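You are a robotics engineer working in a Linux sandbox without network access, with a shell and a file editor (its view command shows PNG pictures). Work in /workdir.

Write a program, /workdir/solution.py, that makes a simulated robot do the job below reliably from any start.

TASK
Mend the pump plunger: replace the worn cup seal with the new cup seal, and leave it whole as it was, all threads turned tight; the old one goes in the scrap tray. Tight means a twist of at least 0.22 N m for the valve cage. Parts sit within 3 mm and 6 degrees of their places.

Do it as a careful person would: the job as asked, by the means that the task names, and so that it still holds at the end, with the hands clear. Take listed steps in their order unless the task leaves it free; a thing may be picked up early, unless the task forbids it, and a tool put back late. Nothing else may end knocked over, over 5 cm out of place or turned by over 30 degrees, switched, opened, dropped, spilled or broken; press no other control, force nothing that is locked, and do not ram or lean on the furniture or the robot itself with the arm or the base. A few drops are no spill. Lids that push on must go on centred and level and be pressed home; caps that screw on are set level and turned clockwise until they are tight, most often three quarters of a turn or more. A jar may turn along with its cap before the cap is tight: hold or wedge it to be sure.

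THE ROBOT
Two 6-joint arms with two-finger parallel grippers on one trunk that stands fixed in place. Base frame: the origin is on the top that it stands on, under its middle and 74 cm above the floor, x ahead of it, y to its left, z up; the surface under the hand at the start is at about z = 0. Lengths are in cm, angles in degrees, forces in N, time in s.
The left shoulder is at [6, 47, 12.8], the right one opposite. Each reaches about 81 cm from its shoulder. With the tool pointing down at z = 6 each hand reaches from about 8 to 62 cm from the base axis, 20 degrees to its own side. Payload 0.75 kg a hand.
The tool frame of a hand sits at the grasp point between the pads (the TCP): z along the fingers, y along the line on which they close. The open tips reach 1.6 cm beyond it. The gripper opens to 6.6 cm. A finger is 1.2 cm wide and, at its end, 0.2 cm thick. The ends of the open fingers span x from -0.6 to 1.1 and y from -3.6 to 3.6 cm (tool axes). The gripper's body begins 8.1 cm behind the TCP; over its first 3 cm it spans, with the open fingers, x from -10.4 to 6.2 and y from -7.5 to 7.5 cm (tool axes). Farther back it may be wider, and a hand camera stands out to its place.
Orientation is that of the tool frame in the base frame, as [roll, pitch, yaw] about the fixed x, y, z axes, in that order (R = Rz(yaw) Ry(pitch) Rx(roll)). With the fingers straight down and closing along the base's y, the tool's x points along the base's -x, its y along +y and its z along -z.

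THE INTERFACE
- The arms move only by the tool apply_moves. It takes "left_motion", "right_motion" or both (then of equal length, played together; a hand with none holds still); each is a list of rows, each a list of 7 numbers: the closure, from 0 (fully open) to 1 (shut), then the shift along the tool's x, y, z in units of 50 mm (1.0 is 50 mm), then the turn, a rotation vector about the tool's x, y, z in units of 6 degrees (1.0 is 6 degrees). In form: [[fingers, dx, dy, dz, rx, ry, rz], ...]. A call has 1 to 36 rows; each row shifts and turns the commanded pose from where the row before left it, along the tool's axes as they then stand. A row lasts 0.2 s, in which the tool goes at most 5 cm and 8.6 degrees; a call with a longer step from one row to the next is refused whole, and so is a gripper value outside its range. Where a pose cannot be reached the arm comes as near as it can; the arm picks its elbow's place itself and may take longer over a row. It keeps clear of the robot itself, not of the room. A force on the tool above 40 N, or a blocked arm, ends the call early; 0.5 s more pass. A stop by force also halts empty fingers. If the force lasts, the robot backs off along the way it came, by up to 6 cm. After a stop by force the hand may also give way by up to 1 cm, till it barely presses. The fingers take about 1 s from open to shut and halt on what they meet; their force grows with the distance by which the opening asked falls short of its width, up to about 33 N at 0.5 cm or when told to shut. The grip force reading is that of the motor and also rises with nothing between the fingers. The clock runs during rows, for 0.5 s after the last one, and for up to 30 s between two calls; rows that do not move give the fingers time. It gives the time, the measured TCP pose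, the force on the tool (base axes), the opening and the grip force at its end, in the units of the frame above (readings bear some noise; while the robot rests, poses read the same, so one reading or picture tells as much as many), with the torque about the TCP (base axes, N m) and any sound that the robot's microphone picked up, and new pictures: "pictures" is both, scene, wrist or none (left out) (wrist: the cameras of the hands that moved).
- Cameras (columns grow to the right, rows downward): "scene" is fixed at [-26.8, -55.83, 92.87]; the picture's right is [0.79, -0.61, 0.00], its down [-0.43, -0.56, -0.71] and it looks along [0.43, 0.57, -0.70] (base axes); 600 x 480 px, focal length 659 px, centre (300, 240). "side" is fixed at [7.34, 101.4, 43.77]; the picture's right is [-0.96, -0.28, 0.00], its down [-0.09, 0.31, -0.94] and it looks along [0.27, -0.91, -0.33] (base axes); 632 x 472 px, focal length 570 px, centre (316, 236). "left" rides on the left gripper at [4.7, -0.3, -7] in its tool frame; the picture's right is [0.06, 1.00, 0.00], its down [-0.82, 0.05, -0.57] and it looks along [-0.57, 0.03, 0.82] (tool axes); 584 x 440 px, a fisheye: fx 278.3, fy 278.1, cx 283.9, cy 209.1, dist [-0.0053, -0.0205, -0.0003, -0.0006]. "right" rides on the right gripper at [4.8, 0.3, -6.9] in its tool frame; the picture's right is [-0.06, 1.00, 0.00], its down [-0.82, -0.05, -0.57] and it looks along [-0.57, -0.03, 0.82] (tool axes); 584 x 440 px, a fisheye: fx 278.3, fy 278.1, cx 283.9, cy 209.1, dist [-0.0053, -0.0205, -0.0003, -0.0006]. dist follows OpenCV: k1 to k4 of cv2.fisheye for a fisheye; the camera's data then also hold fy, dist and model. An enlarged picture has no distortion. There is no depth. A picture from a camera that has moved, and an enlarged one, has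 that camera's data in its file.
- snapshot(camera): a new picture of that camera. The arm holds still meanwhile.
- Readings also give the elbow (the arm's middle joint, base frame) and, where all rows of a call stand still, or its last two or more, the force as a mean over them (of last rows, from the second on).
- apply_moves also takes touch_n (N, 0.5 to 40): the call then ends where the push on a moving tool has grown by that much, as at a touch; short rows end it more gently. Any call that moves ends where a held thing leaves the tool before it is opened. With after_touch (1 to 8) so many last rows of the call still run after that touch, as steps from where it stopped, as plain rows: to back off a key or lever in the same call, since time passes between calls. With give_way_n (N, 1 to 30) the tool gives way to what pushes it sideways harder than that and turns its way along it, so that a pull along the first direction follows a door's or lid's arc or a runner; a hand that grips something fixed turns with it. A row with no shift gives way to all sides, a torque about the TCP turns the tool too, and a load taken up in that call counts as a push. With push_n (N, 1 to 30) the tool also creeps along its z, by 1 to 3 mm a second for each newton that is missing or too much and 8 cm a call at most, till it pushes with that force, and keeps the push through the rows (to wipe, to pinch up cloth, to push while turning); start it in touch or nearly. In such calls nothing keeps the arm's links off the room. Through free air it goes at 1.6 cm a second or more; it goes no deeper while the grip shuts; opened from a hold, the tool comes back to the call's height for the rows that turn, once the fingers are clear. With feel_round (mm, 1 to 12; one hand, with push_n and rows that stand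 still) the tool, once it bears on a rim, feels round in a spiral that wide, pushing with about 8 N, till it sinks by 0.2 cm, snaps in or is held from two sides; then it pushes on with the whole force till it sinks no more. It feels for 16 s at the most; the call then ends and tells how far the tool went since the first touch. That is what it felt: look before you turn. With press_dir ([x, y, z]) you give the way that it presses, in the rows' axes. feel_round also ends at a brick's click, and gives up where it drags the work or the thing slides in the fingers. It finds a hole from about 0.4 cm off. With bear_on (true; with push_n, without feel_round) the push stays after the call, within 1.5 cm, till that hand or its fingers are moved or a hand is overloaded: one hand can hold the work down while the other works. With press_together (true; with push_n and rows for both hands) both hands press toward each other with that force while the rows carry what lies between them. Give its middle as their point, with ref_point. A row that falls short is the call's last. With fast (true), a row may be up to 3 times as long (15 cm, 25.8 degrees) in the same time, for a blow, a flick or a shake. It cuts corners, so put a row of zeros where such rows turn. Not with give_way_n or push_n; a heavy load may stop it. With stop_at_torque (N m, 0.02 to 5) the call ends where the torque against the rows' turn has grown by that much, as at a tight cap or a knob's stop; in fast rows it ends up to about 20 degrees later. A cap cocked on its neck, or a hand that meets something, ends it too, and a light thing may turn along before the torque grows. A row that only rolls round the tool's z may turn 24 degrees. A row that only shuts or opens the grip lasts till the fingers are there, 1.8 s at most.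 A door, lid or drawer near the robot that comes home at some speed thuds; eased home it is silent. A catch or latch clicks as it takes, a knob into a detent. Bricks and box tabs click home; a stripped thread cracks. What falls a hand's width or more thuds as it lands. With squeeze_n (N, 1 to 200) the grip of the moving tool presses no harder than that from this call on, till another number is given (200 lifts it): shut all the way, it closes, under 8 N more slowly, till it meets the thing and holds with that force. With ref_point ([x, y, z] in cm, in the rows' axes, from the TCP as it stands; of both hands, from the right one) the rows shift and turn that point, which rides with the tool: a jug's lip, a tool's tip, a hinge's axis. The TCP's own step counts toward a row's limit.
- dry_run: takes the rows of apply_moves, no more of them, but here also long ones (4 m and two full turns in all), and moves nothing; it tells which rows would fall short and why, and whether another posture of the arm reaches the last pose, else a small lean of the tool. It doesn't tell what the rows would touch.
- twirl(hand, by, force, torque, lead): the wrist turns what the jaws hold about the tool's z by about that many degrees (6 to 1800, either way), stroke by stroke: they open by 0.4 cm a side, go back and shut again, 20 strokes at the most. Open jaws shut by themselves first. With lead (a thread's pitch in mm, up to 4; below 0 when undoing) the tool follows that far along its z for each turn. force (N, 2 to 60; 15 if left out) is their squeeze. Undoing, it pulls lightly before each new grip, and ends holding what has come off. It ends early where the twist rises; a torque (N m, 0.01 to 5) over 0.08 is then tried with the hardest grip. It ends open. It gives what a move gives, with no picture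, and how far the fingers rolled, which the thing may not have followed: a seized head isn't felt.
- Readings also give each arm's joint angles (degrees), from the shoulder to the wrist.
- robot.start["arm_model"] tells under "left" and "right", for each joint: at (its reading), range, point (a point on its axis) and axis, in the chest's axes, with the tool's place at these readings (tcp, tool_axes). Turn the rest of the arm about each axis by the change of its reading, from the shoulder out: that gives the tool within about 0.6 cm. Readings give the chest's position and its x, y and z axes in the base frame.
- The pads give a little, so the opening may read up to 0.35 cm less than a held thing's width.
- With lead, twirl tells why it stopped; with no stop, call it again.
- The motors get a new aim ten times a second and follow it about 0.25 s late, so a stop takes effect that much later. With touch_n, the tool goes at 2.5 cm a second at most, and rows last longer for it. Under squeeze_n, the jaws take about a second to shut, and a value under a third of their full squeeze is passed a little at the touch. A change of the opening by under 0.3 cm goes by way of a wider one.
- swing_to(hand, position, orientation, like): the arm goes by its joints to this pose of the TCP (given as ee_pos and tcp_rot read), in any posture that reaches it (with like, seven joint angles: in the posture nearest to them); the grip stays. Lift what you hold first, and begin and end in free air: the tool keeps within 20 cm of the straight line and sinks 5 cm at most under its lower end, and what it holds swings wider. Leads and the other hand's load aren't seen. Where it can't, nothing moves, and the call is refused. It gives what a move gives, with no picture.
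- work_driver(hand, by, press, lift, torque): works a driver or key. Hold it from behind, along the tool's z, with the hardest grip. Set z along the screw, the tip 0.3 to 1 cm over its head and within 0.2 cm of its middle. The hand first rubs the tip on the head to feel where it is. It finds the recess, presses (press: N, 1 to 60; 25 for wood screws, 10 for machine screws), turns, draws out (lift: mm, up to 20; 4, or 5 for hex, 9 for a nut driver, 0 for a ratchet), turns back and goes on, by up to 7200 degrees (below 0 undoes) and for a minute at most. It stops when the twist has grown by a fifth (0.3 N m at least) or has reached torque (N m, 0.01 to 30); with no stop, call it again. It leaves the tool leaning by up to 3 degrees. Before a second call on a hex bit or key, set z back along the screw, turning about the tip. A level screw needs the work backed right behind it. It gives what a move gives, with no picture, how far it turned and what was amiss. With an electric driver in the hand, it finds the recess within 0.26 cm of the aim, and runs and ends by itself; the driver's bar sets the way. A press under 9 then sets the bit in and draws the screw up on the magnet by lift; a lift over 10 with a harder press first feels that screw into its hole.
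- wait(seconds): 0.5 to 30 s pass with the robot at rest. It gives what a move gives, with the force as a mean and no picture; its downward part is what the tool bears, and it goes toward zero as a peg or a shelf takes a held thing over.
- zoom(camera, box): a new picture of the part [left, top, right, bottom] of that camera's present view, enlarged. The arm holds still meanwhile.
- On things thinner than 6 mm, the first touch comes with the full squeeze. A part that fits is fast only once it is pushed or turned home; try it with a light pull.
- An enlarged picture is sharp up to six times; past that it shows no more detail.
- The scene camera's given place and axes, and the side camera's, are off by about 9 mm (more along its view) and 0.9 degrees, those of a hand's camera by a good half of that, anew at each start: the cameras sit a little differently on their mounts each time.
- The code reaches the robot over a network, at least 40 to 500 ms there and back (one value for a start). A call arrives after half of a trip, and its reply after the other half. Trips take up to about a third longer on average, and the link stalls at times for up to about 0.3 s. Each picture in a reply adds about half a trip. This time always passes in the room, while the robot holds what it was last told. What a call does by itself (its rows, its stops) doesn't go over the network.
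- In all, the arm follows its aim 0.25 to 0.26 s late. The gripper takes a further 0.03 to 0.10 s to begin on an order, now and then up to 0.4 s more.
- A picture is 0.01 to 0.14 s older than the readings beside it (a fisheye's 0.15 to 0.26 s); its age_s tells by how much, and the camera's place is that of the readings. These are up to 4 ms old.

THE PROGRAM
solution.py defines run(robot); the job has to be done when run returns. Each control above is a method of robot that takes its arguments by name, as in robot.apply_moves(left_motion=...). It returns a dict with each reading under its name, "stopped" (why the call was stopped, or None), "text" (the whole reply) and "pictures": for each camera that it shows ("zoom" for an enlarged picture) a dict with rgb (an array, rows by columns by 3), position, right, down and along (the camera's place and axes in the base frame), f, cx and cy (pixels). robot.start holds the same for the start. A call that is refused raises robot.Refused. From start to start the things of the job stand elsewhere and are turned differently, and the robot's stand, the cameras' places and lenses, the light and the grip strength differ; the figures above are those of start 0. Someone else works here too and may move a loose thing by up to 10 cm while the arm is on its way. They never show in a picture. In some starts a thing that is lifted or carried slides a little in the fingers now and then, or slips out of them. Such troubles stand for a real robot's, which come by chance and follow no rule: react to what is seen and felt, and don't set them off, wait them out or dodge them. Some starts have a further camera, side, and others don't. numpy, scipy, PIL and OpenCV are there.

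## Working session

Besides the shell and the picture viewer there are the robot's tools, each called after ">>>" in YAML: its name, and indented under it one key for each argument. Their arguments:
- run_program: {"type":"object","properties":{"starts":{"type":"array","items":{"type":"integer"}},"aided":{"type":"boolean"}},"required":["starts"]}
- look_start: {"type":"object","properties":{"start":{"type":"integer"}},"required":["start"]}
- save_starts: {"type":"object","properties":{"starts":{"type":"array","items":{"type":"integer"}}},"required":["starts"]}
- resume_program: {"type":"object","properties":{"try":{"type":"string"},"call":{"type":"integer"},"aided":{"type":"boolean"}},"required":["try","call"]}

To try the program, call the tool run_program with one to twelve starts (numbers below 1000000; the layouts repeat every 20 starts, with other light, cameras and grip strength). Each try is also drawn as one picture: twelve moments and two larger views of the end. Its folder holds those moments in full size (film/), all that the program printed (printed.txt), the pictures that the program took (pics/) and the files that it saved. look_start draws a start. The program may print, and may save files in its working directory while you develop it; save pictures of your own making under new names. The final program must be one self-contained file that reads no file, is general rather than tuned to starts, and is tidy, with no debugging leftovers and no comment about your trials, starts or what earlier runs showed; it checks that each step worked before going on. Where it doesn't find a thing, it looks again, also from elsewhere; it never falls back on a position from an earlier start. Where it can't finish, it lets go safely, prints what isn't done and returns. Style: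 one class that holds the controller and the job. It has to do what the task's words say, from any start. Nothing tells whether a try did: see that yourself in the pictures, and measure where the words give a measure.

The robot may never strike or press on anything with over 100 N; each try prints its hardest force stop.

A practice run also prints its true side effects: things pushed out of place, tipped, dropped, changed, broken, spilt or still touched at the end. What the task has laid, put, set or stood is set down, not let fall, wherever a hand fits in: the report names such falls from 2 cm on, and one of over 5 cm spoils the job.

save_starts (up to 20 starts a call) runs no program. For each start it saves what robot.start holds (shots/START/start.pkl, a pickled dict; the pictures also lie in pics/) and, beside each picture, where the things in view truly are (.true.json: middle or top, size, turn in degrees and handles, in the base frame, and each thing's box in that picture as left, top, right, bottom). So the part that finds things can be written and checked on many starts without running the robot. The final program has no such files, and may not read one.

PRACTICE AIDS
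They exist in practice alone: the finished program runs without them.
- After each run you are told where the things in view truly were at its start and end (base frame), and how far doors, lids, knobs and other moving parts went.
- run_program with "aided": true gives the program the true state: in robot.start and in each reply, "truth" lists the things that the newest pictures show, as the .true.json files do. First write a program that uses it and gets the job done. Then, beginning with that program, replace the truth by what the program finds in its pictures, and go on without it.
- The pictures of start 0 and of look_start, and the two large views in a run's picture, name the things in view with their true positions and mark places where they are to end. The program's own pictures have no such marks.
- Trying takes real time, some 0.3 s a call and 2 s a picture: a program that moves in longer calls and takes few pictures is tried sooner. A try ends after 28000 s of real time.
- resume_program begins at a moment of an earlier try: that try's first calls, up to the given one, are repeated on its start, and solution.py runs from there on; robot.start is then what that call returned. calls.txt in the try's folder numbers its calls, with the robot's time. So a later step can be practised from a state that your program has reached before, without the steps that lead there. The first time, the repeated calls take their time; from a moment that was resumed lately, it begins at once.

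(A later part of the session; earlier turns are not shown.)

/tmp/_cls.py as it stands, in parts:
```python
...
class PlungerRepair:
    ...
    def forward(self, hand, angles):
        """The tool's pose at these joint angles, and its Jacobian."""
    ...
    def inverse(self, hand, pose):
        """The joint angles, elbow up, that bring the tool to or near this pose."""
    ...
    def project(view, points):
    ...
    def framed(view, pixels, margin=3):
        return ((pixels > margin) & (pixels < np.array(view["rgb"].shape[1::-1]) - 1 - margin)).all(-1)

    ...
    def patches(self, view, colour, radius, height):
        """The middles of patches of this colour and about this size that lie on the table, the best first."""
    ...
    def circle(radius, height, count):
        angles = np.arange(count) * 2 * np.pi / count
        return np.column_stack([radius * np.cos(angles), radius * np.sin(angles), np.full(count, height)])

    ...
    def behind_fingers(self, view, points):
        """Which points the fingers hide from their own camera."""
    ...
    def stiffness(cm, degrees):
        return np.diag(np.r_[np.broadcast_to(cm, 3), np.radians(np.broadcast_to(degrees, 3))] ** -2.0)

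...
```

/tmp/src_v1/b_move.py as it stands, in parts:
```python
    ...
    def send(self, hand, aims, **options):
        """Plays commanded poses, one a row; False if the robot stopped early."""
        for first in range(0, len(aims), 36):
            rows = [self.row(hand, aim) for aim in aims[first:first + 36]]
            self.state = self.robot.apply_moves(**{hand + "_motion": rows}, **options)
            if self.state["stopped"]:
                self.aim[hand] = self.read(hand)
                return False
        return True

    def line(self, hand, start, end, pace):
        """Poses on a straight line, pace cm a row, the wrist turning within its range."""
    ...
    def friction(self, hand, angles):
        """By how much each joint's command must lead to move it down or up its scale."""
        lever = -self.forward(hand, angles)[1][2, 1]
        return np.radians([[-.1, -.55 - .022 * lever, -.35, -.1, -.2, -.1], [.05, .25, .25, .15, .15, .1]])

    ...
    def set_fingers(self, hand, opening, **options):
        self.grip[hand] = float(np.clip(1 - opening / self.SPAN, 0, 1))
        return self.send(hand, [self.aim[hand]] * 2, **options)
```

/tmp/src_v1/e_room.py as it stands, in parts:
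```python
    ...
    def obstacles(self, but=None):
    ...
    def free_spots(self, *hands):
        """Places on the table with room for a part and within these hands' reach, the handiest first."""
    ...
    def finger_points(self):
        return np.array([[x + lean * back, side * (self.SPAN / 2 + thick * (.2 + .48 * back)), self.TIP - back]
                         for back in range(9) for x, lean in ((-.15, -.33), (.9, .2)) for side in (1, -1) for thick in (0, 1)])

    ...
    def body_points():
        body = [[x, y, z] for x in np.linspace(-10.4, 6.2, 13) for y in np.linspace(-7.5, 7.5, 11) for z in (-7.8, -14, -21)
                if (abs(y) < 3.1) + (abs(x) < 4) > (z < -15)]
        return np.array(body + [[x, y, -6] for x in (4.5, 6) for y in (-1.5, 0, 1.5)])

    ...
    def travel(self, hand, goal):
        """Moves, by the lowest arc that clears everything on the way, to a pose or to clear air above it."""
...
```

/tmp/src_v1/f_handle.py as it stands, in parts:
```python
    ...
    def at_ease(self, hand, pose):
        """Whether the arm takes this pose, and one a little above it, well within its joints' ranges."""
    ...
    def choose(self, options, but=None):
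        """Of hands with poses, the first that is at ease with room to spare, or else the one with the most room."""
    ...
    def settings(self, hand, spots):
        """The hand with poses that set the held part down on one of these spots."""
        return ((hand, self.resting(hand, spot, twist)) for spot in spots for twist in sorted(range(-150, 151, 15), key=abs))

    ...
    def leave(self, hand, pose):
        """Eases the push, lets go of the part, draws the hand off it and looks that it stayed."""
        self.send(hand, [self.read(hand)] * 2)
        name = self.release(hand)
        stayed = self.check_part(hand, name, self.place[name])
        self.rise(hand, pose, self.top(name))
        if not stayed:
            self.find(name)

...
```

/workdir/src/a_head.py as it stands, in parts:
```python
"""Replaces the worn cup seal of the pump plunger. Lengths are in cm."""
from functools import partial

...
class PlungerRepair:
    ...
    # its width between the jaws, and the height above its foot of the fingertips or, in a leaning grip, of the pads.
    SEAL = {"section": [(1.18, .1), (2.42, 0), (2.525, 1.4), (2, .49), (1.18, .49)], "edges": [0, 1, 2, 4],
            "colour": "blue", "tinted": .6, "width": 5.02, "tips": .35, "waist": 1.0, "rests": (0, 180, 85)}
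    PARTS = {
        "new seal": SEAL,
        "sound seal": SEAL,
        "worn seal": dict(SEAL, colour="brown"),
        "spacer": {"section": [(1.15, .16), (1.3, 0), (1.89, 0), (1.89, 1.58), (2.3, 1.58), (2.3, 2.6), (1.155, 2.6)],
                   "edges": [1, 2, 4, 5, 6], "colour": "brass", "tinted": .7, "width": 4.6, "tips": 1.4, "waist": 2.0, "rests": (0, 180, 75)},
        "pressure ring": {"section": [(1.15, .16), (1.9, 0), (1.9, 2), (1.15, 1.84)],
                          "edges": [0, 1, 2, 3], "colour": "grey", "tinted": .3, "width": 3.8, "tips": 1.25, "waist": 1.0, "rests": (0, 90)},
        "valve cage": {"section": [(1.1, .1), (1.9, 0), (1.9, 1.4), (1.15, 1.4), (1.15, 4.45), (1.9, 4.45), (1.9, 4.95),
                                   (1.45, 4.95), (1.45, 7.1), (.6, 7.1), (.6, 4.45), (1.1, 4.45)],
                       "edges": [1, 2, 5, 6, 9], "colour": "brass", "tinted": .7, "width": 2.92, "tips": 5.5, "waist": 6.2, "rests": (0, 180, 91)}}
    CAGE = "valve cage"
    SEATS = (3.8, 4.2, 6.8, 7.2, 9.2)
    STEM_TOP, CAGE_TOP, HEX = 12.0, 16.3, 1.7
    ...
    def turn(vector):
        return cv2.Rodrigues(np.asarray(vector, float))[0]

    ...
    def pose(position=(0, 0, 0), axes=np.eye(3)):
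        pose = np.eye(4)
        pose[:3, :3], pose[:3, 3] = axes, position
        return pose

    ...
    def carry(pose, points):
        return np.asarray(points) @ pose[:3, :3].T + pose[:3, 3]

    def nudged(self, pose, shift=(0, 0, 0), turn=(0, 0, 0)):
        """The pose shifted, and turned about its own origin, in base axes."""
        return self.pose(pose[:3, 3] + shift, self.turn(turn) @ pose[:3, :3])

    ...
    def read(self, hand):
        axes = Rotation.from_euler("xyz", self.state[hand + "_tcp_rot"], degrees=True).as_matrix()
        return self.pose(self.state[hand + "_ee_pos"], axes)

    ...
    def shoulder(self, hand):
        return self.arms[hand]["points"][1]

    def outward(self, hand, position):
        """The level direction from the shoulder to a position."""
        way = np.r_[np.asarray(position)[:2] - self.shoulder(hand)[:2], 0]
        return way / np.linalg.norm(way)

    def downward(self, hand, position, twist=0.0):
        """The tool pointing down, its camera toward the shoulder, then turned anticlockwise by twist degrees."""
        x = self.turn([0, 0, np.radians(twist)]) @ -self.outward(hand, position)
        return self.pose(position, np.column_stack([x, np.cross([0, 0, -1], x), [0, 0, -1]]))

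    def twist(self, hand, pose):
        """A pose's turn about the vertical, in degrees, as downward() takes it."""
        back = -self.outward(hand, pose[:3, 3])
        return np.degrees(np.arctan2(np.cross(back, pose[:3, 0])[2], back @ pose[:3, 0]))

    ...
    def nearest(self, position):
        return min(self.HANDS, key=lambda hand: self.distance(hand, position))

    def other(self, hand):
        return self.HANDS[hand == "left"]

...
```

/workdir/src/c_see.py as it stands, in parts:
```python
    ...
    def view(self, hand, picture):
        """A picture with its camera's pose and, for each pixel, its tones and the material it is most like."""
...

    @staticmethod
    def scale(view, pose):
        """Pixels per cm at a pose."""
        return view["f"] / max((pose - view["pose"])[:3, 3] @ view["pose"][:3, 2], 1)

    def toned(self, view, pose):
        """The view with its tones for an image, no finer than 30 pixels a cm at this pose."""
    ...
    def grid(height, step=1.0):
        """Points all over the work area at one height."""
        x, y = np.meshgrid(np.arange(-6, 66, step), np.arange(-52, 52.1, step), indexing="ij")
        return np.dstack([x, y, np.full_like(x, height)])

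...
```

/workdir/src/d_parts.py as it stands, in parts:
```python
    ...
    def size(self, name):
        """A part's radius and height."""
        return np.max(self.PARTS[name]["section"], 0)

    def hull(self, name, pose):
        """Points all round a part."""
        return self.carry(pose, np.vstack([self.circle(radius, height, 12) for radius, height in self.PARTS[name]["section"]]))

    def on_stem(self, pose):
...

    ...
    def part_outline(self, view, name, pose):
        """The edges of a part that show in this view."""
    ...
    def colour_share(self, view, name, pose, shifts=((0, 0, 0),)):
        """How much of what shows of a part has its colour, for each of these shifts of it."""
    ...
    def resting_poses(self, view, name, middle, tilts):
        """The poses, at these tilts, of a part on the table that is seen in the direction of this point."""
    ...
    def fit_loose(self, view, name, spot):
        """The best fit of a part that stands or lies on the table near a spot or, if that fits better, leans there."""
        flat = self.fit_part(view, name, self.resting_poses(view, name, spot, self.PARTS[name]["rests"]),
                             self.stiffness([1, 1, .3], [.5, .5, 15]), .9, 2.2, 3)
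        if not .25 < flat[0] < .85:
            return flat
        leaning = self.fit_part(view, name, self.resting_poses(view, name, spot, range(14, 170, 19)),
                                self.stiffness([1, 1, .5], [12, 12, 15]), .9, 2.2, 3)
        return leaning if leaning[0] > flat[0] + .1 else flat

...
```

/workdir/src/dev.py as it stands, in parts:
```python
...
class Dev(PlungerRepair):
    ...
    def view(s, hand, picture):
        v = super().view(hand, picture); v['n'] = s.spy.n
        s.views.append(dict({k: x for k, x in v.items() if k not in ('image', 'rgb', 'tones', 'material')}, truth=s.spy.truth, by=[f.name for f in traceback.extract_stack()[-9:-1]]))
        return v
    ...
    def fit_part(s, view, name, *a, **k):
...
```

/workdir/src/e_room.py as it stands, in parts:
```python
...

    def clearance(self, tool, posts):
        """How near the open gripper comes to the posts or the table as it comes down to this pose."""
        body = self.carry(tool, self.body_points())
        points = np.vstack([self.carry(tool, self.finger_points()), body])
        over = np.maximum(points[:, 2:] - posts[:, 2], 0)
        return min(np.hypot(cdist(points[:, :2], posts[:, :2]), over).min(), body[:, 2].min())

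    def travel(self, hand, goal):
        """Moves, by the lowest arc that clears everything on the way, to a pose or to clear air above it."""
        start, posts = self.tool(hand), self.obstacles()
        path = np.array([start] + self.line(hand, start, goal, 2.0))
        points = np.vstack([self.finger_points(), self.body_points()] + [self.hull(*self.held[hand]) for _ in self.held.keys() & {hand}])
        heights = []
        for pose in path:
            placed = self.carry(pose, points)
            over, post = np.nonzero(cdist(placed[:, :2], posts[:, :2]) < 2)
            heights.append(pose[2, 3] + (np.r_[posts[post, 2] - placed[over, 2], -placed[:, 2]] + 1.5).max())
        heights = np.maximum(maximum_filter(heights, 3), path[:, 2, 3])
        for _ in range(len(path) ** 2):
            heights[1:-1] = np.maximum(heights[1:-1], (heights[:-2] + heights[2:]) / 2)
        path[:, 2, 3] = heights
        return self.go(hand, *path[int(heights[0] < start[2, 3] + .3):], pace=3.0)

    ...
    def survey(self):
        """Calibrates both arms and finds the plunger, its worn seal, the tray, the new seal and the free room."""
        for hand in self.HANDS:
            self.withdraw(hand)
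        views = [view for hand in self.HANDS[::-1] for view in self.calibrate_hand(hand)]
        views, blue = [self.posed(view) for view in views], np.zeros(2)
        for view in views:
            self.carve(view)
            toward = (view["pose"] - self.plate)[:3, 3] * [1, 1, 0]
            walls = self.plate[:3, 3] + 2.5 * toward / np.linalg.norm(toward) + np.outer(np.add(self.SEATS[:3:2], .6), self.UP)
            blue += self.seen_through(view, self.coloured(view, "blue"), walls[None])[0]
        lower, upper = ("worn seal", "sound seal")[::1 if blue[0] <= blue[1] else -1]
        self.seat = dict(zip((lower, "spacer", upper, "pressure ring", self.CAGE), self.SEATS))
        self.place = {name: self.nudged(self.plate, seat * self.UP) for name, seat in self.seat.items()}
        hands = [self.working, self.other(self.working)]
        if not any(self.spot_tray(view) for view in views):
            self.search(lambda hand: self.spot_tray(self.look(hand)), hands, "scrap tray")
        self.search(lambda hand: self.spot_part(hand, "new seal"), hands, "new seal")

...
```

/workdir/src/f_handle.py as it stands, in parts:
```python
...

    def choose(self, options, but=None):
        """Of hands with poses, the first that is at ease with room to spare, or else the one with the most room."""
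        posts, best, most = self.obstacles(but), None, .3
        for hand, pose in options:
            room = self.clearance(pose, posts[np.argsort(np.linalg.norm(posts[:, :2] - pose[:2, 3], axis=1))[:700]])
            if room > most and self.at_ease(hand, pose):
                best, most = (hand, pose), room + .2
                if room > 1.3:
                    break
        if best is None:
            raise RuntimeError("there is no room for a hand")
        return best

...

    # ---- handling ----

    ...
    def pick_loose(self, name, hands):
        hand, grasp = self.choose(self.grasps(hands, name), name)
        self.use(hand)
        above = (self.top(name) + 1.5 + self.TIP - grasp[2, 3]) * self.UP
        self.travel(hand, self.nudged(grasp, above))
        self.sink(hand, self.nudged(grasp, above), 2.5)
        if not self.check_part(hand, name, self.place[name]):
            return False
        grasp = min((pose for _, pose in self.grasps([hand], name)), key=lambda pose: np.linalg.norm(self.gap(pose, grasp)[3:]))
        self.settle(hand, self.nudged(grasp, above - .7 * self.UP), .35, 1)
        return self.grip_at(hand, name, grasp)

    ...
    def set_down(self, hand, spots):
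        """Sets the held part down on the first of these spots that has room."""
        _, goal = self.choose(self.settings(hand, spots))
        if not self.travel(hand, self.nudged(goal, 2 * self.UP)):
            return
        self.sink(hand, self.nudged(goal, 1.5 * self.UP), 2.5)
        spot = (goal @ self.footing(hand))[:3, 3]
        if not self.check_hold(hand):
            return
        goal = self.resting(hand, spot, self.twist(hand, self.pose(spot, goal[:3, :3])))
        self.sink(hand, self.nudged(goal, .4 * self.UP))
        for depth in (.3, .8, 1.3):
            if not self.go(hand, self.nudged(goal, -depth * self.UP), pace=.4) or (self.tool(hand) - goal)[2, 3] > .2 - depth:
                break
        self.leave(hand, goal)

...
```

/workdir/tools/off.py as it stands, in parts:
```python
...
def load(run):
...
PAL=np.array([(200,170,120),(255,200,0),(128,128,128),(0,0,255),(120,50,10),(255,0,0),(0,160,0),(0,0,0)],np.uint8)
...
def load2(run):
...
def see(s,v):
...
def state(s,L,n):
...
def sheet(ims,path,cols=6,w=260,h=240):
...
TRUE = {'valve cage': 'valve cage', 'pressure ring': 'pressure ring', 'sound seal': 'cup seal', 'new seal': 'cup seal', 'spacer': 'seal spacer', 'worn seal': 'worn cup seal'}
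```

```bash
cd /workdir; python3 - <<'E'
p='/workdir/src/b_move.py'; t=open(p).read()
t=t.replace('''            if self.state["stopped"]:
                self.aim[hand] = self.read(hand)
                return False
        return True
''','''            if self.state["stopped"] or "out of reach" in self.state["text"]:
                self.halt(hand)
                return False
        return True

    def halt(self, hand):
        """Takes the present pose for the commanded one. After a row that fell short, the robot must be told so too."""
        self.aim[hand] = self.read(hand)
        if not self.state["stopped"]:
            position, orientation, like = (self.state[hand + key] for key in ("_ee_pos", "_tcp_rot", "_joint angles"))
            with suppress(self.robot.Refused):
                self.state = self.robot.swing_to(hand=hand, position=position, orientation=orientation, like=like)
''')
open(p,'w').write(t)
p='/workdir/src/a_head.py'; t=open(p).read()
t=t.replace("from functools import partial","from contextlib import suppress\nfrom functools import partial")
open(p,'w').write(t)
E
cat > /tmp/b8.py <<'E'
# nominal regression: positives and absent parts
import sys,time; sys.path.insert(0,'/workdir/tools')
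from off import *
from multiprocessing import Pool
def job(run):
    s,L=load2(run); res=[]; rng=np.random.default_rng(1); S=s.S
    for v in L['views']:
        by=v['by']
        if 'look_at' not in by or not ({'check_part','check_hold'}&set(by)): continue
        state(s,L,v['n']-1); w=see(s,v); h=v['hand']
        tr=[(t['name'],s.carry(s.plate,t['centre']-S)) for t in v['truth'] if 'centre' in t]
        def pos(kind,name,g,st,en):
            sc,p=s.fit_part(w,name,g,st,en); c=s.carry(p,s.UP*s.size(name)[1]/2)
            es=[c-x for n,x in tr if n==TRUE[name]]; e=min(es,key=np.linalg.norm) if es else np.full(3,9.)
            res.append((kind,name,run,v['n'],sc,s.colour_share(w,name,p)[0],len(s.part_outline(w,name,p)),e,np.degrees(np.arccos(min(p[2,2],1)))))
        if 'look_down_stem' in by:
            on=[n for n,p in s.place.items() if s.on_stem(p)]; top=max(on,key=lambda n:s.seat[n])
            for name in s.seat:
                if name==top or s.seat[name]>s.seat[top]:
                    poses=[(r,y) for r in (0,s.THREAD) for y in (0,.35,-.35)] if name==s.CAGE else [(r,0) for r in np.arange(0,s.STEM_TOP-.5-s.seat[name],1.2)]
                    pos('stem' if name==top else 'ABSENT',name,[s.nudged(s.plate,(s.seat[name]+r)*s.UP,y*s.UP) for r,y in poses],s.stiffness(.3,[1.5,1.5,10]),.85)
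        elif 'check_hold' in by and h in s.held:
            name,hold=s.held[h]; spins=[s.pose(axes=s.turn(s.UP*y)) for y in ((0,.35,-.35) if name==s.CAGE else (0,))]
            pos('hold',name,[w['tool']@hold@x for x in spins],s.stiffness(.4,4),.8)
            if 'ring' not in name and name!=s.CAGE: pos('FLIPPED',name,[w['tool']@hold@s.pose(s.UP*s.size(name)[1],np.diag([1,-1,-1]))],s.stiffness(.4,4),.8)
        elif 'check_part' in by:
            name=s.held[h][0] if h in s.held else min(s.place,key=lambda n:np.linalg.norm((s.place[n]-w['tool'])[:3,3]*[1,1,.1]))
            g=w['tool']@s.held[h][1] if h in s.held else s.place[name]
            pos('leave' if 'leave' in by else 'pick',name,[g],s.stiffness(.3,[1.5,1.5,10]),.85)
    return res
if __name__=='__main__':
    import cv2,collections; cv2.setNumThreads(1)
    res=sum(Pool(2).map(job,[r.split('/')[-1] for r in sorted(glob.glob('/workdir/runs/010_*'))],1),[])
    pickle.dump(res,open('/tmp/b8.pkl','wb')); g=collections.defaultdict(list)
    for r in res:
        g[r[0],r[1][-4:]].append([r[4],r[5],r[6],np.hypot(*r[7][:2]),r[8]])
        if (r[0].islower() and (r[4]<.62 or np.hypot(*r[7][:2])>.3)) or (r[0]=='ABSENT' and r[4]>.45): print(r[:4],np.array(r[4:7]),r[7])
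    for k in sorted(g): print(k,len(g[k]),'min',np.min(g[k],0)[:3],'median',np.median(g[k],0),'max',np.max(g[k],0)[[0,3,4]])
E
export OMP_NUM_THREADS=1; time python3 /tmp/b8.py
```

```text
('leave', 'valve cage', '010_start13', 94) [  0.53   0.97 128.  ] [ 0.24 -0.   -0.33]
('hold', 'pressure ring', '010_start17', 109) [ 1.    0.62 70.  ] [0.28 0.13 0.  ]
('leave', 'pressure ring', '010_start17', 114) [ 0.97  0.6  76.  ] [ 0.28  0.11 -0.04]
('hold', 'spacer', '010_start17', 152) [ 1.    0.98 73.  ] [ 0.29  0.08 -0.09]
('pick', 'new seal', '010_start17', 233) [ 0.   0.1 68. ] [3.08 4.36 0.56]
('pick', 'new seal', '010_start17', 264) [ 1.    0.99 68.  ] [ 0.35 -0.13  0.  ]
('pick', 'new seal', '010_start6', 195) [ 0.  0. 72.] [ 8.83 -2.47  0.04]
('stem', 'worn seal', '010_start7', 153) [ 0.08  0.08 51.  ] [0.   0.03 0.87]
('ABSENT', 'spacer', '010_start7', 153) [ 0.93  0.98 56.  ] [ 0.05 -0.07  0.21]
('hold', 'worn seal', '010_start7', 191) [ 0.97  1.   62.  ] [ 0.19 -0.26  0.21]
('ABSENT', 'acer') 13 min [ 0.06  0.15 55.  ] median [ 0.09  0.23 62.   14.02  0.66] max [ 0.93 24.79  1.74]
('ABSENT', 'cage') 50 min [  0.04   0.11 113.  ] median [  0.08   0.19 120.    15.47   0.77] max [ 0.25 16.72  2.32]
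('ABSENT', 'ring') 38 min [ 0.02  0.02 52.  ] median [ 0.07  0.05 70.   15.54  1.41] max [ 0.23 21.53  2.53]
('ABSENT', 'seal') 26 min [ 0.  0. 49.] median [ 0.    0.   52.   14.65  0.8 ] max [ 0.   25.02  2.11]
('FLIPPED', 'acer') 24 min [ 0.24  0.91 97.  ] median [  0.31   0.95  99.5    0.13 177.2 ] max [  0.38   0.52 179.14]
('FLIPPED', 'seal') 61 min [ 0.48  0.93 59.  ] median [  0.55   0.94  64.     0.16 175.49] max [  0.62   0.44 179.06]
('hold', 'acer') 24 min [ 0.95  0.97 69.  ] median [ 0.97  0.98 73.    0.1   0.3 ] max [1.   0.3  0.77]
('hold', 'cage') 24 min [ 0.81  0.89 95.  ] median [  0.9    0.92 100.     0.1    0.42] max [0.93 0.24 2.25]
('hold', 'ring') 24 min [ 0.94  0.48 70.  ] median [ 1.    0.61 71.    0.09  0.48] max [1.   0.31 1.13]
('hold', 'seal') 61 min [ 0.93  0.99 57.  ] median [ 0.98  1.   60.    0.11  0.55] max [1.   0.33 1.72]
('leave', 'acer') 24 min [ 0.92  0.89 55.  ] median [ 0.98  0.96 68.    0.12  0.28] max [1.   0.29 0.77]
('leave', 'cage') 24 min [  0.53   0.86 122.  ] median [  0.88   0.91 126.     0.09   0.51] max [0.92 0.25 1.88]
('leave', 'ring') 24 min [ 0.88  0.47 47.  ] median [ 0.97  0.6  64.    0.09  0.31] max [1.   0.3  0.71]
('leave', 'seal') 61 min [ 0.86  0.91 43.  ] median [ 0.97  0.99 67.    0.1   0.53] max [1.   0.28 1.63]
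('pick', 'acer') 14 min [ 0.96  0.94 73.  ] median [ 0.98  0.95 75.5   0.11  0.26] max [1.   0.27 0.45]
('pick', 'cage') 12 min [  0.87   0.89 119.  ] median [  0.91   0.91 122.5    0.12   0.25] max [0.94 0.23 0.52]
('pick', 'ring') 12 min [ 0.99  0.63 76.  ] median [ 1.    0.67 77.    0.08  0.36] max [1.   0.27 0.74]
('pick', 'seal') 40 min [ 0.  0. 67.] median [ 1.    0.99 68.    0.13  0.61] max [  1.     9.17 176.84]
('stem', 'acer') 13 min [ 0.71  0.97 56.  ] median [ 0.91  0.99 58.    0.08  0.55] max [0.97 0.12 3.11]
('stem', 'cage') 36 min [  0.81   0.83 120.  ] median [  0.88   0.89 123.     0.07   0.4 ] max [0.97 0.15 1.02]
('stem', 'ring') 12 min [ 0.87  0.75 53.  ] median [ 0.94  0.8  54.    0.08  0.35] max [0.98 0.14 0.88]
('stem', 'seal') 25 min [ 0.08  0.08 50.  ] median [ 0.95  0.96 53.    0.07  0.52] max [1.   0.15 1.55]
real	0m32.052s
user	0m57.058s
sys	0m3.768s
```

```bash
cd /workdir; cat > /tmp/b9.py <<'E'
import sys,time; sys.path.insert(0,'/workdir/tools')
from off import *
import collections
g=collections.defaultdict(list); ims=[]
for run in [r.split('/')[-1] for r in sorted(glob.glob('/workdir/runs/012_*'))]:
    s,L=load2(run)
    for v in L['views']:
        if 'case' in v and v['case'][3]=='wide' and v['case'][1] is not None:
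            name,c,tilt,_=v['case']; w=see(s,v); radius,height=s.size(name)
            if np.hypot(*(c-s.plate[:3,3])[:2])<1: continue
            if not s.framed(w,s.project(w,c+s.circle(2.5,0,8))).all() or s.behind_fingers(w,c+s.circle(2.,0,8)).mean()>.2: continue
            sp=s.patches(w,s.PARTS[name]['colour'],radius+.3,min(height,3)*.6); ray=sp-w['pose'][:3,3]
            d=np.linalg.norm(np.cross(c-sp,ray),axis=1)/np.linalg.norm(ray,axis=1); k=np.nonzero(d<2.4)[0]
            g[name[-4:],'lie' if 60<tilt<120 else 'flat'].append((k[0],round(d[k[0]],1)) if len(k) else None)
            if not len(k) or k[0]>3:
                px=s.project(w,c).astype(int); lo=np.maximum(px-70,0); cut=lambda im:np.ascontiguousarray(im[lo[1]:lo[1]+140,lo[0]:lo[0]+140])
                ims+= [(cut(w['rgb']),'%s %d %s\n%s d%.1f'%(run[9:],v['n'],name,c.round(),d.min() if len(d) else 99)),(cut(PAL[w['material']]),'')]
for k in sorted(g): x=[y for y in g[k] if y]; print(k,len(g[k]),'missed',len(g[k])-len(x),'ranks',np.bincount([y[0] for y in x]),'off',np.percentile([y[1] for y in x],[50,90,100]))
sheet(ims[:48],'/tmp/a.png',8,200,200)
E
python3 /tmp/b9.py
```

```text
('acer', 'flat') 27 missed 0 ranks [17  6  4] off [0.4 0.6 0.8]
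('acer', 'lie') 5 missed 0 ranks [1 2 1 1] off [0.2 0.4 0.4]
('cage', 'flat') 3 missed 0 ranks [3] off [0.5  0.58 0.6 ]
('cage', 'lie') 25 missed 3 ranks [22] off [1.   1.49 1.9 ]
('ring', 'flat') 24 missed 0 ranks [24] off [0.35 0.6  0.6 ]
('ring', 'lie') 6 missed 0 ranks [6] off [0.45 0.6  0.6 ]
('seal', 'flat') 67 missed 0 ranks [58  9] off [0.3 0.5 2.1]
('seal', 'lie') 9 missed 0 ranks [5 4] off [0.4  1.06 1.3 ]
```

View /tmp/a.png

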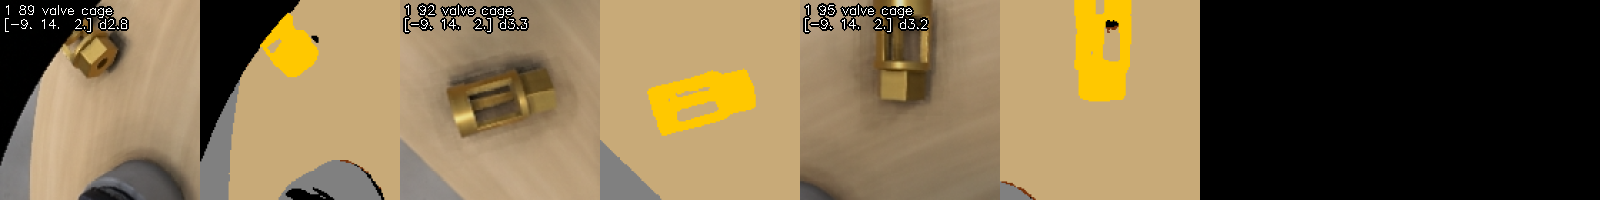

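```bash
cd /workdir; python3 - <<'E'
def sub(p,a,b):
    t=open(p).read(); assert t.count(a)==1,(p,a,t.count(a)); open(p,'w').write(t.replace(a,b))
def cut(p,a,b,new):
    t=open(p).read(); i=t.index(a); j=t.index(b,i); open(p,'w').write(t[:i]+new+t[j:])
sub('src/c_see.py','np.arange(-6, 66, step)','np.arange(-14, 66, step)')
sub('src/d_parts.py','range(14, 170, 19)','range(14, max(rests) - 9, 19)')
sub('src/d_parts.py','''        flat = self.fit_part(view, name, self.resting_poses(view, name, spot, self.PARTS[name]["rests"]),
                             self.stiffness''','''        rests = self.PARTS[name]["rests"]
        flat = self.fit_part(view, name, self.resting_poses(view, name, spot, rests), self.stiffness''')
cut('src/e_room.py','    def clearance(','    def travel(','''    def headroom(self, tool):
        """The height of the gripper's body above the table."""
        return self.carry(tool, self.body_points())[:, 2].min()

    def clearance(self, tool, posts):
        """How near the open gripper comes to the posts as it comes down to this pose; little if it grazes the table."""
        points = self.carry(tool, np.vstack([self.finger_points(), self.body_points()]))
        posts = posts[((posts > points.min(0) - 2) & (posts < points.max(0) + 2))[:, :2].all(1)]
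        over = np.maximum(points[:, 2:] - posts[:, 2], 0)
        return np.hypot(cdist(points[:, :2], posts[:, :2]), over).min(initial=3 * self.headroom(tool))

''')
cut('src/f_handle.py','    def choose(','    # ---- handling','''    def choose(self, options, but=None, least=.3):
        """Of hands with poses, the first that is at ease with room to spare, else the one with the most room, else None."""
        posts, best = self.obstacles(but), None
        for hand, pose in options:
            room = self.clearance(pose, posts)
            if room > least and self.at_ease(hand, pose):
                best, least = (hand, pose), room + .2
                if room > 1.3:
                    break
        return best

    def footing(self, name, hold):
        """How a held part can rest: the number of steps from upright, and the table's frame in the tool's."""
        axis, middle = hold[:3, 2], self.carry(hold, self.size(name)[1] / 2 * self.UP)
        hinge = self.unit(np.cross(self.UP, axis) + [0, 1e-6, 0])
        for steps, tilt in enumerate((0, 180, 88) if name == "worn seal" else (0, 88, 180)):
            up = self.turn(np.radians(tilt) * hinge) @ axis
            across = self.unit(np.cross([0, 1, 0], up))
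            table = self.pose(middle + ((self.hull(name, hold) - middle) @ up).min() * up, np.column_stack([across, np.cross(up, across), up]))
            if self.headroom(np.linalg.inv(table)) > .45:
                break
        return steps, table

    def grasps(self, hands, name, pose):
        """Hands with poses from which to grip a part that lies loose at this pose, the most wanted first.

        A part that is not upright is taken with a lean, so that the opposite lean rights it."""
        part, floor, options = self.PARTS[name], self.hull(name, pose)[:, 2].min(), []
        level = np.arctan2(pose[2, 1], pose[2, 0]) * (abs(pose[2, 2]) < .996)
        for angle in range(-180, 180, 5):
            pads = part["tips"] + .7 if abs(angle) < 20 else part["waist"] if abs(angle) < 110 else .55
            tool = self.pose(pads * self.UP, self.turn([0, np.radians(180 + angle), 0])) @ self.pose([-self.PAD, 0, .7 - self.TIP])
            steps, table = self.footing(name, np.linalg.inv(tool))
            for spin in level + np.radians(range(0, 360, 60 if name == self.CAGE else 15)):
                grasp = pose @ self.pose(axes=self.turn(spin * self.UP)) @ tool
                if abs(grasp[2, 1]) < .1 and grasp[2, 2] < -.4:
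                    grasp[2, 3] += max(floor + .3 - self.carry(grasp, self.finger_points())[:, 2].min(), 0)
                    spare = min(self.headroom(grasp), self.headroom(np.linalg.inv(table)), 3)
                    cost = 300 * steps - 20 * spare + 1.5 * min(abs(angle), 180 - abs(angle))
                    options += [(cost + 10 * order + abs(self.twist(hand, grasp)) / 20, hand, grasp) for order, hand in enumerate(hands)]
        return [option[1:] for option in sorted(options, key=lambda option: option[0])]

    def resting(self, hand, position, twist=0.0):
        """The tool's pose in which the held part rests at a position."""
        tool = np.linalg.inv(self.footing(*self.held[hand])[1])
        jaw, wanted = tool[:3, 1], self.downward(hand, position, twist)[:3, 1]
        return self.pose(position, self.turn(np.arctan2(np.cross(jaw, wanted)[2], jaw @ wanted) * self.UP)) @ tool

    def setting(self, hand, spots):
        """The pose that sets the held part on one of these spots, if need be with room for the grip that rights it."""
        name, hold = self.held[hand]
        options = [(hand, self.resting(hand, spot, twist)) for spot in spots for twist in sorted(range(-150, 151, 15), key=abs)]
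        upright = self.footing(name, hold)[0] == 0 or len(spots) == 1
        roomy = (option for option in options if upright or self.choose([option], least=1.3)
                 and self.choose(self.grasps(self.HANDS, name, option[1] @ hold)[:6], least=1.3))
        chosen = self.choose(roomy) or self.choose(options)
        if not chosen:
            raise RuntimeError(f"there is no room to set the {name} down")
        return chosen[1]

''')
sub('src/a_head.py','''    @staticmethod
    def turn(vector):''','''    @staticmethod
    def unit(vector):
        return vector / np.linalg.norm(vector)

    @staticmethod
    def turn(vector):''')
sub('src/a_head.py','''        way = np.r_[np.asarray(position)[:2] - self.shoulder(hand)[:2], 0]
        return way / np.linalg.norm(way)
''','''        return self.unit(np.r_[np.asarray(position)[:2] - self.shoulder(hand)[:2], 0])
''')
sub('src/a_head.py','"width": 4.6','"width": 3.78')
sub('src/e_room.py','''            toward = (view["pose"] - self.plate)[:3, 3] * [1, 1, 0]
            walls = self.plate[:3, 3] + 2.5 * toward / np.linalg.norm(toward) + ''','''            toward = self.unit((view["pose"] - self.plate)[:3, 3] * [1, 1, 0])
            walls = self.plate[:3, 3] + 2.5 * toward + ''')
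sub('src/f_handle.py','''        hand, grasp = self.choose(self.grasps(hands, name), name)
''','''        chosen = self.choose(self.grasps(hands, name, self.place[name]), name)
        if not chosen:
            raise RuntimeError(f"there is no room for a hand at the {name}")
        hand, grasp = chosen
''')
sub('src/f_handle.py','self.grasps([hand], name))','self.grasps([hand], name, self.place[name]))')
sub('src/f_handle.py','_, goal = self.choose(self.settings(hand, spots))','goal = self.setting(hand, spots)')
sub('src/f_handle.py','(goal @ self.footing(hand))[:3, 3]','(goal @ self.footing(*self.held[hand])[1])[:3, 3]')
E
cat > /tmp/b10.py <<'E'
# dry planning on the fallen parts of run 012
import sys,time; sys.path.insert(0,'/workdir/tools')
from off import *
seen=set()
for run,k,name,c,tilt,tried,t,eye in pickle.load(open('/tmp/b4_all.pkl','rb')):
    if (run,name) in seen or tilt<8 or 'ring' in name and tilt>170: continue
    seen.add((run,name)); s,L=load(run); state(s,L,k); s.held={}
    if s.skyline.shape[0]<80: s.skyline=np.pad(s.skyline,((8,0),(0,0)),constant_values=27)
    s.place[name]=tried[0][1]; taker=s.nearest(s.plate[:3,3]); out=[]; t=time.time()
    for step in range(5):
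        p=s.place[name]; ch=s.choose(s.grasps([taker,s.other(taker)],name,p),name)
        if not ch: out.append('NO ROOM'); break
        h,g=ch; room=s.clearance(g,s.obstacles(name)); del s.place[name]; s.held[h]=name,np.linalg.inv(g)@p; hold=s.held[h][1]
        lean=lambda g:np.degrees(np.arcsin(g[2,0]))
        out.append('%s pick %.0f r%.1f'%(h[0],lean(g),min(room,9)))
        if hold[2,2]<-.985 or name=='worn seal' and abs(hold[2,2])>.9: break
        try: q=s.setting(h,s.free_spots(h,taker)[:900:15])
        except RuntimeError as e: out.append('NO SET'); break
        s.place[name]=q@hold; s.held={}; out.append('set %.0f -> %.0f'%(lean(q),np.degrees(np.arccos(np.clip(s.place[name][2,2],-1,1)))))
    print(run[9:],name[:8],tilt,(c-s.plate[:3,3]).round(),' | '.join(out),'%.0fs'%(time.time()-t),flush=True)
E
cp /tmp/b4.pkl /tmp/b4_all.pkl; export OMP_NUM_THREADS=1; time python3 /tmp/b10.py
```

```text
0 valve ca 91 [-16.   3.   2.] l pick 22 r1.6 | set -70 -> 0 | l pick -0 r8.2 3s
0 sound se 170 [-5.  8.  1.] l pick 3 r1.3 2s
0 spacer 75 [-6. 13.  2.] l pick 4 r1.1 | set 18 -> 88 | l pick 38 r1.9 | set -50 -> 0 | l pick -0 r3.7 7s
0 worn sea 24 [-9.  8.  2.] NO ROOM 1s
0 new seal 46 [-2. 12.  2.] l pick -48 r0.7 1s
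1 valve ca 91 [-30.   9.   2.] NO ROOM 1s
1 pressure 90 [4. 8. 2.] l pick -40 r0.6 | set -42 -> 88 | l pick -53 r1.6 | set 35 -> 0 | l pick -0 r6.3 11s
1 sound se 169 [ 2. -8.  1.] l pick 12 r1.3 | set 0 -> 180 | l pick 35 r2.0 | set -57 -> 88 | l pick -53 r1.4 | set 35 -> 0 | l pick -0 r3.8 18s
1 spacer 180 [-1. 12.  1.] l pick 40 r1.5 | set -52 -> 88 | l pick -48 r1.5 | set 40 -> 0 | l pick -0 r4.3 9s
1 worn sea 38 [1. 8. 2.] l pick -11 r0.7 | set -50 -> 0 | l pick -0 r4.7 4s
1 new seal 11 [-7.  5.  1.] l pick -11 r1.3 1s
10 valve ca 91 [-2. 17.  2.] l pick -45 r8.9 | set 45 -> 0 | l pick -0 r7.5 3s
10 sound se 85 [-19.  -2.   3.] l pick -50 r0.8 | set -47 -> 88 | r pick -53 r2.3 | set 35 -> 0 | l pick -0 r4.0 6s
10 worn sea 165 [3. 6. 1.] l pick 16 r0.6 1s
10 new seal 52 [ 1. 11.  2.] l pick 14 r0.4 | set -40 -> 0 | l pick 0 r5.3 4s
11 valve ca 91 [ 29. -10.   2.] r pick -42 r4.2 | set 50 -> 0 | r pick -0 r5.3 2s
11 sound se 22 [-4. -6.  2.] r pick -20 r1.6 0s
11 spacer 180 [17. -3.  1.] r pick 40 r1.5 | set -52 -> 88 | r pick -53 r2.4 | set 35 -> 0 | r pick -0 r4.7 11s
11 worn sea 180 [  7. -16.   1.] r pick -14 r0.8 4s
11 new seal 71 [ 11. -12.   2.] r pick -22 r0.3 | set -42 -> 88 | r pick -53 r1.7 | set 35 -> 0 | r pick -0 r4.0 13s
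2 valve ca 91 [-26.   7.   2.] NO ROOM 1s
3 valve ca 91 [-15.  12.   2.] l pick 34 r1.7 | set -60 -> 0 | l pick -0 r8.0 3s
3 sound se 10 [-4.  9.  1.] l pick 10 r1.5 1s
3 spacer 180 [-22.  -9.   1.] l pick 40 r2.6 | set -52 -> 88 | l pick -53 r1.8 | set 35 -> 0 | l pick -0 r3.6 9s
3 worn sea 180 [-19.  -3.   1.] l pick 4 r1.7 2s
3 new seal 180 [-12.  -6.   1.] l pick 35 r2.6 | set -57 -> 88 | l pick -53 r2.0 | set 35 -> 0 | l pick -0 r3.4 9s
4 valve ca 91 [ 9. 33.  2.] l pick -41 r9.0 | set 50 -> 0 | l pick 0 r7.3 2s
4 sound se 85 [ 24. -35.   3.] r pick -45 r9.0 | set -42 -> 88 | l pick -53 r1.4 | set 35 -> 0 | l pick -0 r3.1 6s
4 spacer 180 [-1. 16.  1.] l pick 40 r1.4 | set -52 -> 88 | l pick 38 r1.9 | set -50 -> 0 | l pick -0 r3.6 9s
5 valve ca 180 [-19. -22.   4.] r pick 50 r9.0 | set -42 -> 88 | r pick -38 r1.4 | set 50 -> 0 | r pick -0 r6.1 8s
5 sound se 57 [  2. -15.   2.] r pick -48 r1.4 | set 10 -> 0 | r pick 0 r3.3 4s
5 spacer 75 [-19. -16.   2.] r pick -39 r1.9 | set 35 -> 0 | r pick 0 r4.1 4s
8 valve ca 91 [15. -2.  2.] r pick -45 r2.8 | set 45 -> 0 | r pick -0 r4.9 2s
8 pressure 90 [ 13. -21.   2.] r pick -40 r2.0 | set -42 -> 88 | r pick -53 r2.5 | set 35 -> 0 | r pick -0 r3.6 7s
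Still running in the background as job /tmp/bash_jobs.1000/9890499faf43 (pid 4991).
```

```bash
cd /workdir; sleep 20; tail -n 14 /tmp/bash_jobs.1000/9890499faf43/stdout; cat > tools/ed.py <<'E'
def sub(p,a,b):
    p='/workdir/src/'+p; t=open(p).read(); assert t.count(a)==1,(p,a,t.count(a)); open(p,'w').write(t.replace(a,b))
def cut(p,a,b,new):
    p='/workdir/src/'+p; t=open(p).read(); i=t.index(a); j=t.index(b,i) if b else len(t); open(p,'w').write(t[:i]+new+t[j:])
E
grep -n "    def " src/f_handle.py src/g_job.py src/b_move.py | cut -d: -f1,3 | tr -s ' ' | tr '\n' ' ' | cut -c1-2500
```

```text
2 valve ca 91 [-26.   7.   2.] NO ROOM 1s
3 valve ca 91 [-15.  12.   2.] l pick 34 r1.7 | set -60 -> 0 | l pick -0 r8.0 3s
3 sound se 10 [-4.  9.  1.] l pick 10 r1.5 1s
3 spacer 180 [-22.  -9.   1.] l pick 40 r2.6 | set -52 -> 88 | l pick -53 r1.8 | set 35 -> 0 | l pick -0 r3.6 9s
3 worn sea 180 [-19.  -3.   1.] l pick 4 r1.7 2s
3 new seal 180 [-12.  -6.   1.] l pick 35 r2.6 | set -57 -> 88 | l pick -53 r2.0 | set 35 -> 0 | l pick -0 r3.4 9s
4 valve ca 91 [ 9. 33.  2.] l pick -41 r9.0 | set 50 -> 0 | l pick 0 r7.3 2s
4 sound se 85 [ 24. -35.   3.] r pick -45 r9.0 | set -42 -> 88 | l pick -53 r1.4 | set 35 -> 0 | l pick -0 r3.1 6s
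4 spacer 180 [-1. 16.  1.] l pick 40 r1.4 | set -52 -> 88 | l pick 38 r1.9 | set -50 -> 0 | l pick -0 r3.6 9s
5 valve ca 180 [-19. -22.   4.] r pick 50 r9.0 | set -42 -> 88 | r pick -38 r1.4 | set 50 -> 0 | r pick -0 r6.1 8s
5 sound se 57 [  2. -15.   2.] r pick -48 r1.4 | set 10 -> 0 | r pick 0 r3.3 4s
5 spacer 75 [-19. -16.   2.] r pick -39 r1.9 | set 35 -> 0 | r pick 0 r4.1 4s
8 valve ca 91 [15. -2.  2.] r pick -45 r2.8 | set 45 -> 0 | r pick -0 r4.9 2s
8 pressure 90 [ 13. -21.   2.] r pick -40 r2.0 | set -42 -> 88 | r pick -53 r2.5 | set 35 -> 0 | r pick -0 r3.6 7s
src/f_handle.py: def at_ease(self, hand, pose) src/f_handle.py: def choose(self, options, but=None, least=.3) src/f_handle.py: def footing(self, name, hold) src/f_handle.py: def grasps(self, hands, name, pose) src/f_handle.py: def resting(self, hand, position, twist=0.0) src/f_handle.py: def setting(self, hand, spots) src/f_handle.py: def sink(self, hand, goal, step=1.3) src/f_handle.py: def rise(self, hand, pose, height) src/f_handle.py: def shut(self, hand, name) src/f_handle.py: def lift(self, hand, name, grasp) src/f_handle.py: def release(self, hand) src/f_handle.py: def top(self, name) src/f_handle.py: def grip_at(self, hand, name, grasp) src/f_handle.py: def pick_loose(self, name, hands) src/f_handle.py: def pick_off_stem(self, name) src/f_handle.py: def leave(self, hand, pose) src/f_handle.py: def set_down(self, hand, spots) src/f_handle.py: def scrap(self, hand) src/f_handle.py: def wiggle(self, hand) src/f_handle.py: def slide_on(self, hand) src/g_job.py: def take_hex(self, hand, about) src/g_job.py: def cage_rise(self) src/g_job.py: def stroke(self, hand, end, press=0.0, **options) src/g_job.py: def comes_free(self, hand) src/g_job.py: def unscrew(self, hand) src/g_job.py: def quit_cage(self, hand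) src/g_job.py: def pull_tight(self, hand) src/g_job.py: def screw_on(self) src/g_job.py: def arrived(self, name, target) src/g_job.py: def move(self, name, target) src/g_job.py: def mend(self) src/g_job.py: def stand_down(self) src/g_job.py: def run(self) src/b_move.py: def row(self, hand, aim) src/b_move.py: def send(self, hand, aims, **options) src/b_move.py: def halt(self, hand) src/b_move.py: def line(self, hand, start, end, pace) src/b_move.py: def axes(part) src/b_move.py: def friction(self, hand, angles) src/b_move.py: def go(self, hand, *goals, pace=2.5) src/b_move.py: def settle(self, hand, goal, across=.1, along=.2, tries=6) src/b_move.py: def roll(self, hand, degrees, rise=0.0, pace=23.0, **options) src/b_move.py: def set_fingers(self, hand, opening, **options) 
```

```bash
cd /workdir; kill -- -$(cat /tmp/bash_jobs.1000/9890499faf43/pid); cd tools; python3 - <<'E'
from ed import *
cut('f_handle.py','    def setting(','    # ---- handling','''    def setting(self, hand, spots):
        """The pose that sets the held part on one of these spots, if need be with room for the grip that rights it."""
        name, hold = self.held[hand]
        poses = [self.resting(hand, spot, twist) for spot in spots for twist in sorted(range(-150, 151, 15), key=abs)]
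        steps, table = self.footing(name, hold)
        chosen = None
        if steps and len(spots) > 1:
            regrips = [np.linalg.inv(poses[0]) @ grasp for _, grasp in self.grasps([hand], name, poses[0] @ hold)[:4]]
            chosen = self.choose((hand, pose) for pose in poses if self.choose([(hand, pose)], least=1)
                                 and self.choose([(hand, pose @ regrip) for regrip in regrips], least=1.3))
        chosen = chosen or self.choose((hand, pose) for pose in poses)
        if not chosen:
            raise RuntimeError(f"there is no room to set the {name} down")
        return chosen[1]

'''.replace('''        steps, table = self.footing(name, hold)
        chosen = None
        if steps and''','''        chosen = None
        if self.footing(name, hold)[0] and'''))
sub('f_handle.py','1.5 * min(abs(angle), 180 - abs(angle))','90 * np.hypot(*table[:2, 2])')
sub('f_handle.py','''        """Eases the push, lets go of the part, draws the hand off it and looks that it stayed."""
        self.send(hand, [self.read(hand)] * 2)
''','''        """Lets go of the part, looks that it stays and draws the hand off it."""
''')
cut('b_move.py','    def set_fingers(',None,'''    def set_fingers(self, hand, opening):
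        """Moves the fingers, the arm's command eased to where the joints' friction holds it still."""
        self.grip[hand] = 1 - opening / self.SPAN
        angles = self.inverse(hand, self.read(hand))
        eased = self.forward(hand, angles + self.friction(hand, angles).mean(0))[0]
        return self.send(hand, self.line(hand, self.aim[hand], eased, 4) + [eased])
''')
E
cd ..; export OMP_NUM_THREADS=1; sed -i 's/:900:15/:600:15/' /tmp/b10.py; time timeout 500 python3 /tmp/b10.py | tail -n 32
```

```text
1 new seal 11 [-7.  5.  1.] l pick -11 r1.3 1s
10 valve ca 91 [-2. 17.  2.] l pick -45 r8.9 | set 45 -> 0 | l pick -0 r7.5 2s
10 sound se 85 [-19.  -2.   3.] l pick 30 r0.7 | set 27 -> 88 | l pick -53 r1.8 | set 35 -> 0 | l pick -0 r3.7 7s
10 worn sea 165 [3. 6. 1.] l pick 16 r0.6 2s
10 new seal 52 [ 1. 11.  2.] l pick 14 r0.4 | set -40 -> 0 | l pick 0 r5.3 3s
11 valve ca 91 [ 29. -10.   2.] r pick -42 r4.2 | set 50 -> 0 | r pick -0 r5.3 2s
11 sound se 22 [-4. -6.  2.] r pick -20 r1.6 1s
11 spacer 180 [17. -3.  1.] r pick -55 r1.9 | set 37 -> 88 | r pick -53 r1.4 | set 35 -> 0 | r pick 0 r4.7 9s
11 worn sea 180 [  7. -16.   1.] r pick -14 r0.8 5s
11 new seal 71 [ 11. -12.   2.] r pick 2 r0.4 | set 22 -> 88 | r pick -53 r1.6 | set 35 -> 0 | r pick -0 r4.0 6s
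2 valve ca 91 [-26.   7.   2.] NO ROOM 1s
3 valve ca 91 [-15.  12.   2.] l pick 34 r1.7 | set -60 -> 0 | l pick -0 r8.0 2s
3 sound se 10 [-4.  9.  1.] l pick 10 r1.5 1s
3 spacer 180 [-22.  -9.   1.] l pick -55 r1.8 | set 37 -> 88 | l pick -53 r5.7 | set 35 -> 0 | l pick -0 r3.6 7s
3 worn sea 180 [-19.  -3.   1.] l pick 4 r1.7 2s
3 new seal 180 [-12.  -6.   1.] l pick 35 r2.6 | set -57 -> 88 | l pick -53 r2.0 | set 35 -> 0 | l pick -0 r3.4 8s
4 valve ca 91 [ 9. 33.  2.] l pick -41 r9.0 | set 50 -> 0 | l pick 0 r7.3 2s
4 sound se 85 [ 24. -35.   3.] r pick -5 r9.0 | set -2 -> 88 | l pick -53 r1.4 | set 35 -> 0 | l pick -0 r3.1 5s
4 spacer 180 [-1. 16.  1.] l pick -55 r2.1 | set 37 -> 88 | l pick -53 r3.3 | set 35 -> 0 | l pick -0 r3.6 7s
5 valve ca 180 [-19. -22.   4.] r pick -65 r9.0 | set 27 -> 88 | r pick -43 r9.0 | set 45 -> 0 | r pick -0 r6.7 5s
5 sound se 57 [  2. -15.   2.] r pick -48 r1.4 | set 10 -> 0 | r pick 0 r3.3 3s
5 spacer 75 [-19. -16.   2.] r pick -39 r1.9 | set 35 -> 0 | r pick 0 r4.1 3s
8 valve ca 91 [15. -2.  2.] r pick -45 r2.8 | set 45 -> 0 | r pick -0 r4.9 2s
8 pressure 90 [ 13. -21.   2.] r pick -0 r1.5 | set 2 -> 88 | r pick -53 r2.4 | set 35 -> 0 | r pick -0 r3.6 5s
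8 sound se 165 [-1. -8.  1.] r pick 31 r0.8 | set 15 -> 180 | r pick -50 r3.8 | set 42 -> 88 | r pick 43 r1.5 | set -45 -> 0 | r pick -0 r4.0 14s
8 spacer 180 [  1. -16.   1.] r pick -55 r1.6 | set 37 -> 88 | r pick -53 r3.6 | set 35 -> 0 | r pick -0 r3.5 7s
8 worn sea 45 [  5. -24.   3.] r pick -6 r0.6 | set 40 -> 0 | r pick -0 r2.9 3s
8 new seal 19 [-4.  7.  1.] r pick 19 r1.3 1s
9 valve ca 91 [12.  1.  2.] l pick 4 r1.4 | set 7 -> 88 | l pick -43 r3.0 | set 45 -> 0 | l pick -0 r7.6 5s
9 sound se 35 [-2. 13.  2.] l pick -48 r0.9 | set 3 -> 88 | l pick 43 r1.5 | set -45 -> 0 | l pick 0 r3.4 6s
9 spacer 180 [-0. 13.  1.] l pick 5 r0.5 | set 5 -> 180 | l pick -55 r4.0 | set 37 -> 88 | l pick -48 r1.5 | set 40 -> 0 | l pick 0 r3.9 18s
9 worn sea 161 [-4.  9.  2.] NO ROOM 2s
real	3m13.110s
user	2m53.770s
sys	0m2.325s
```

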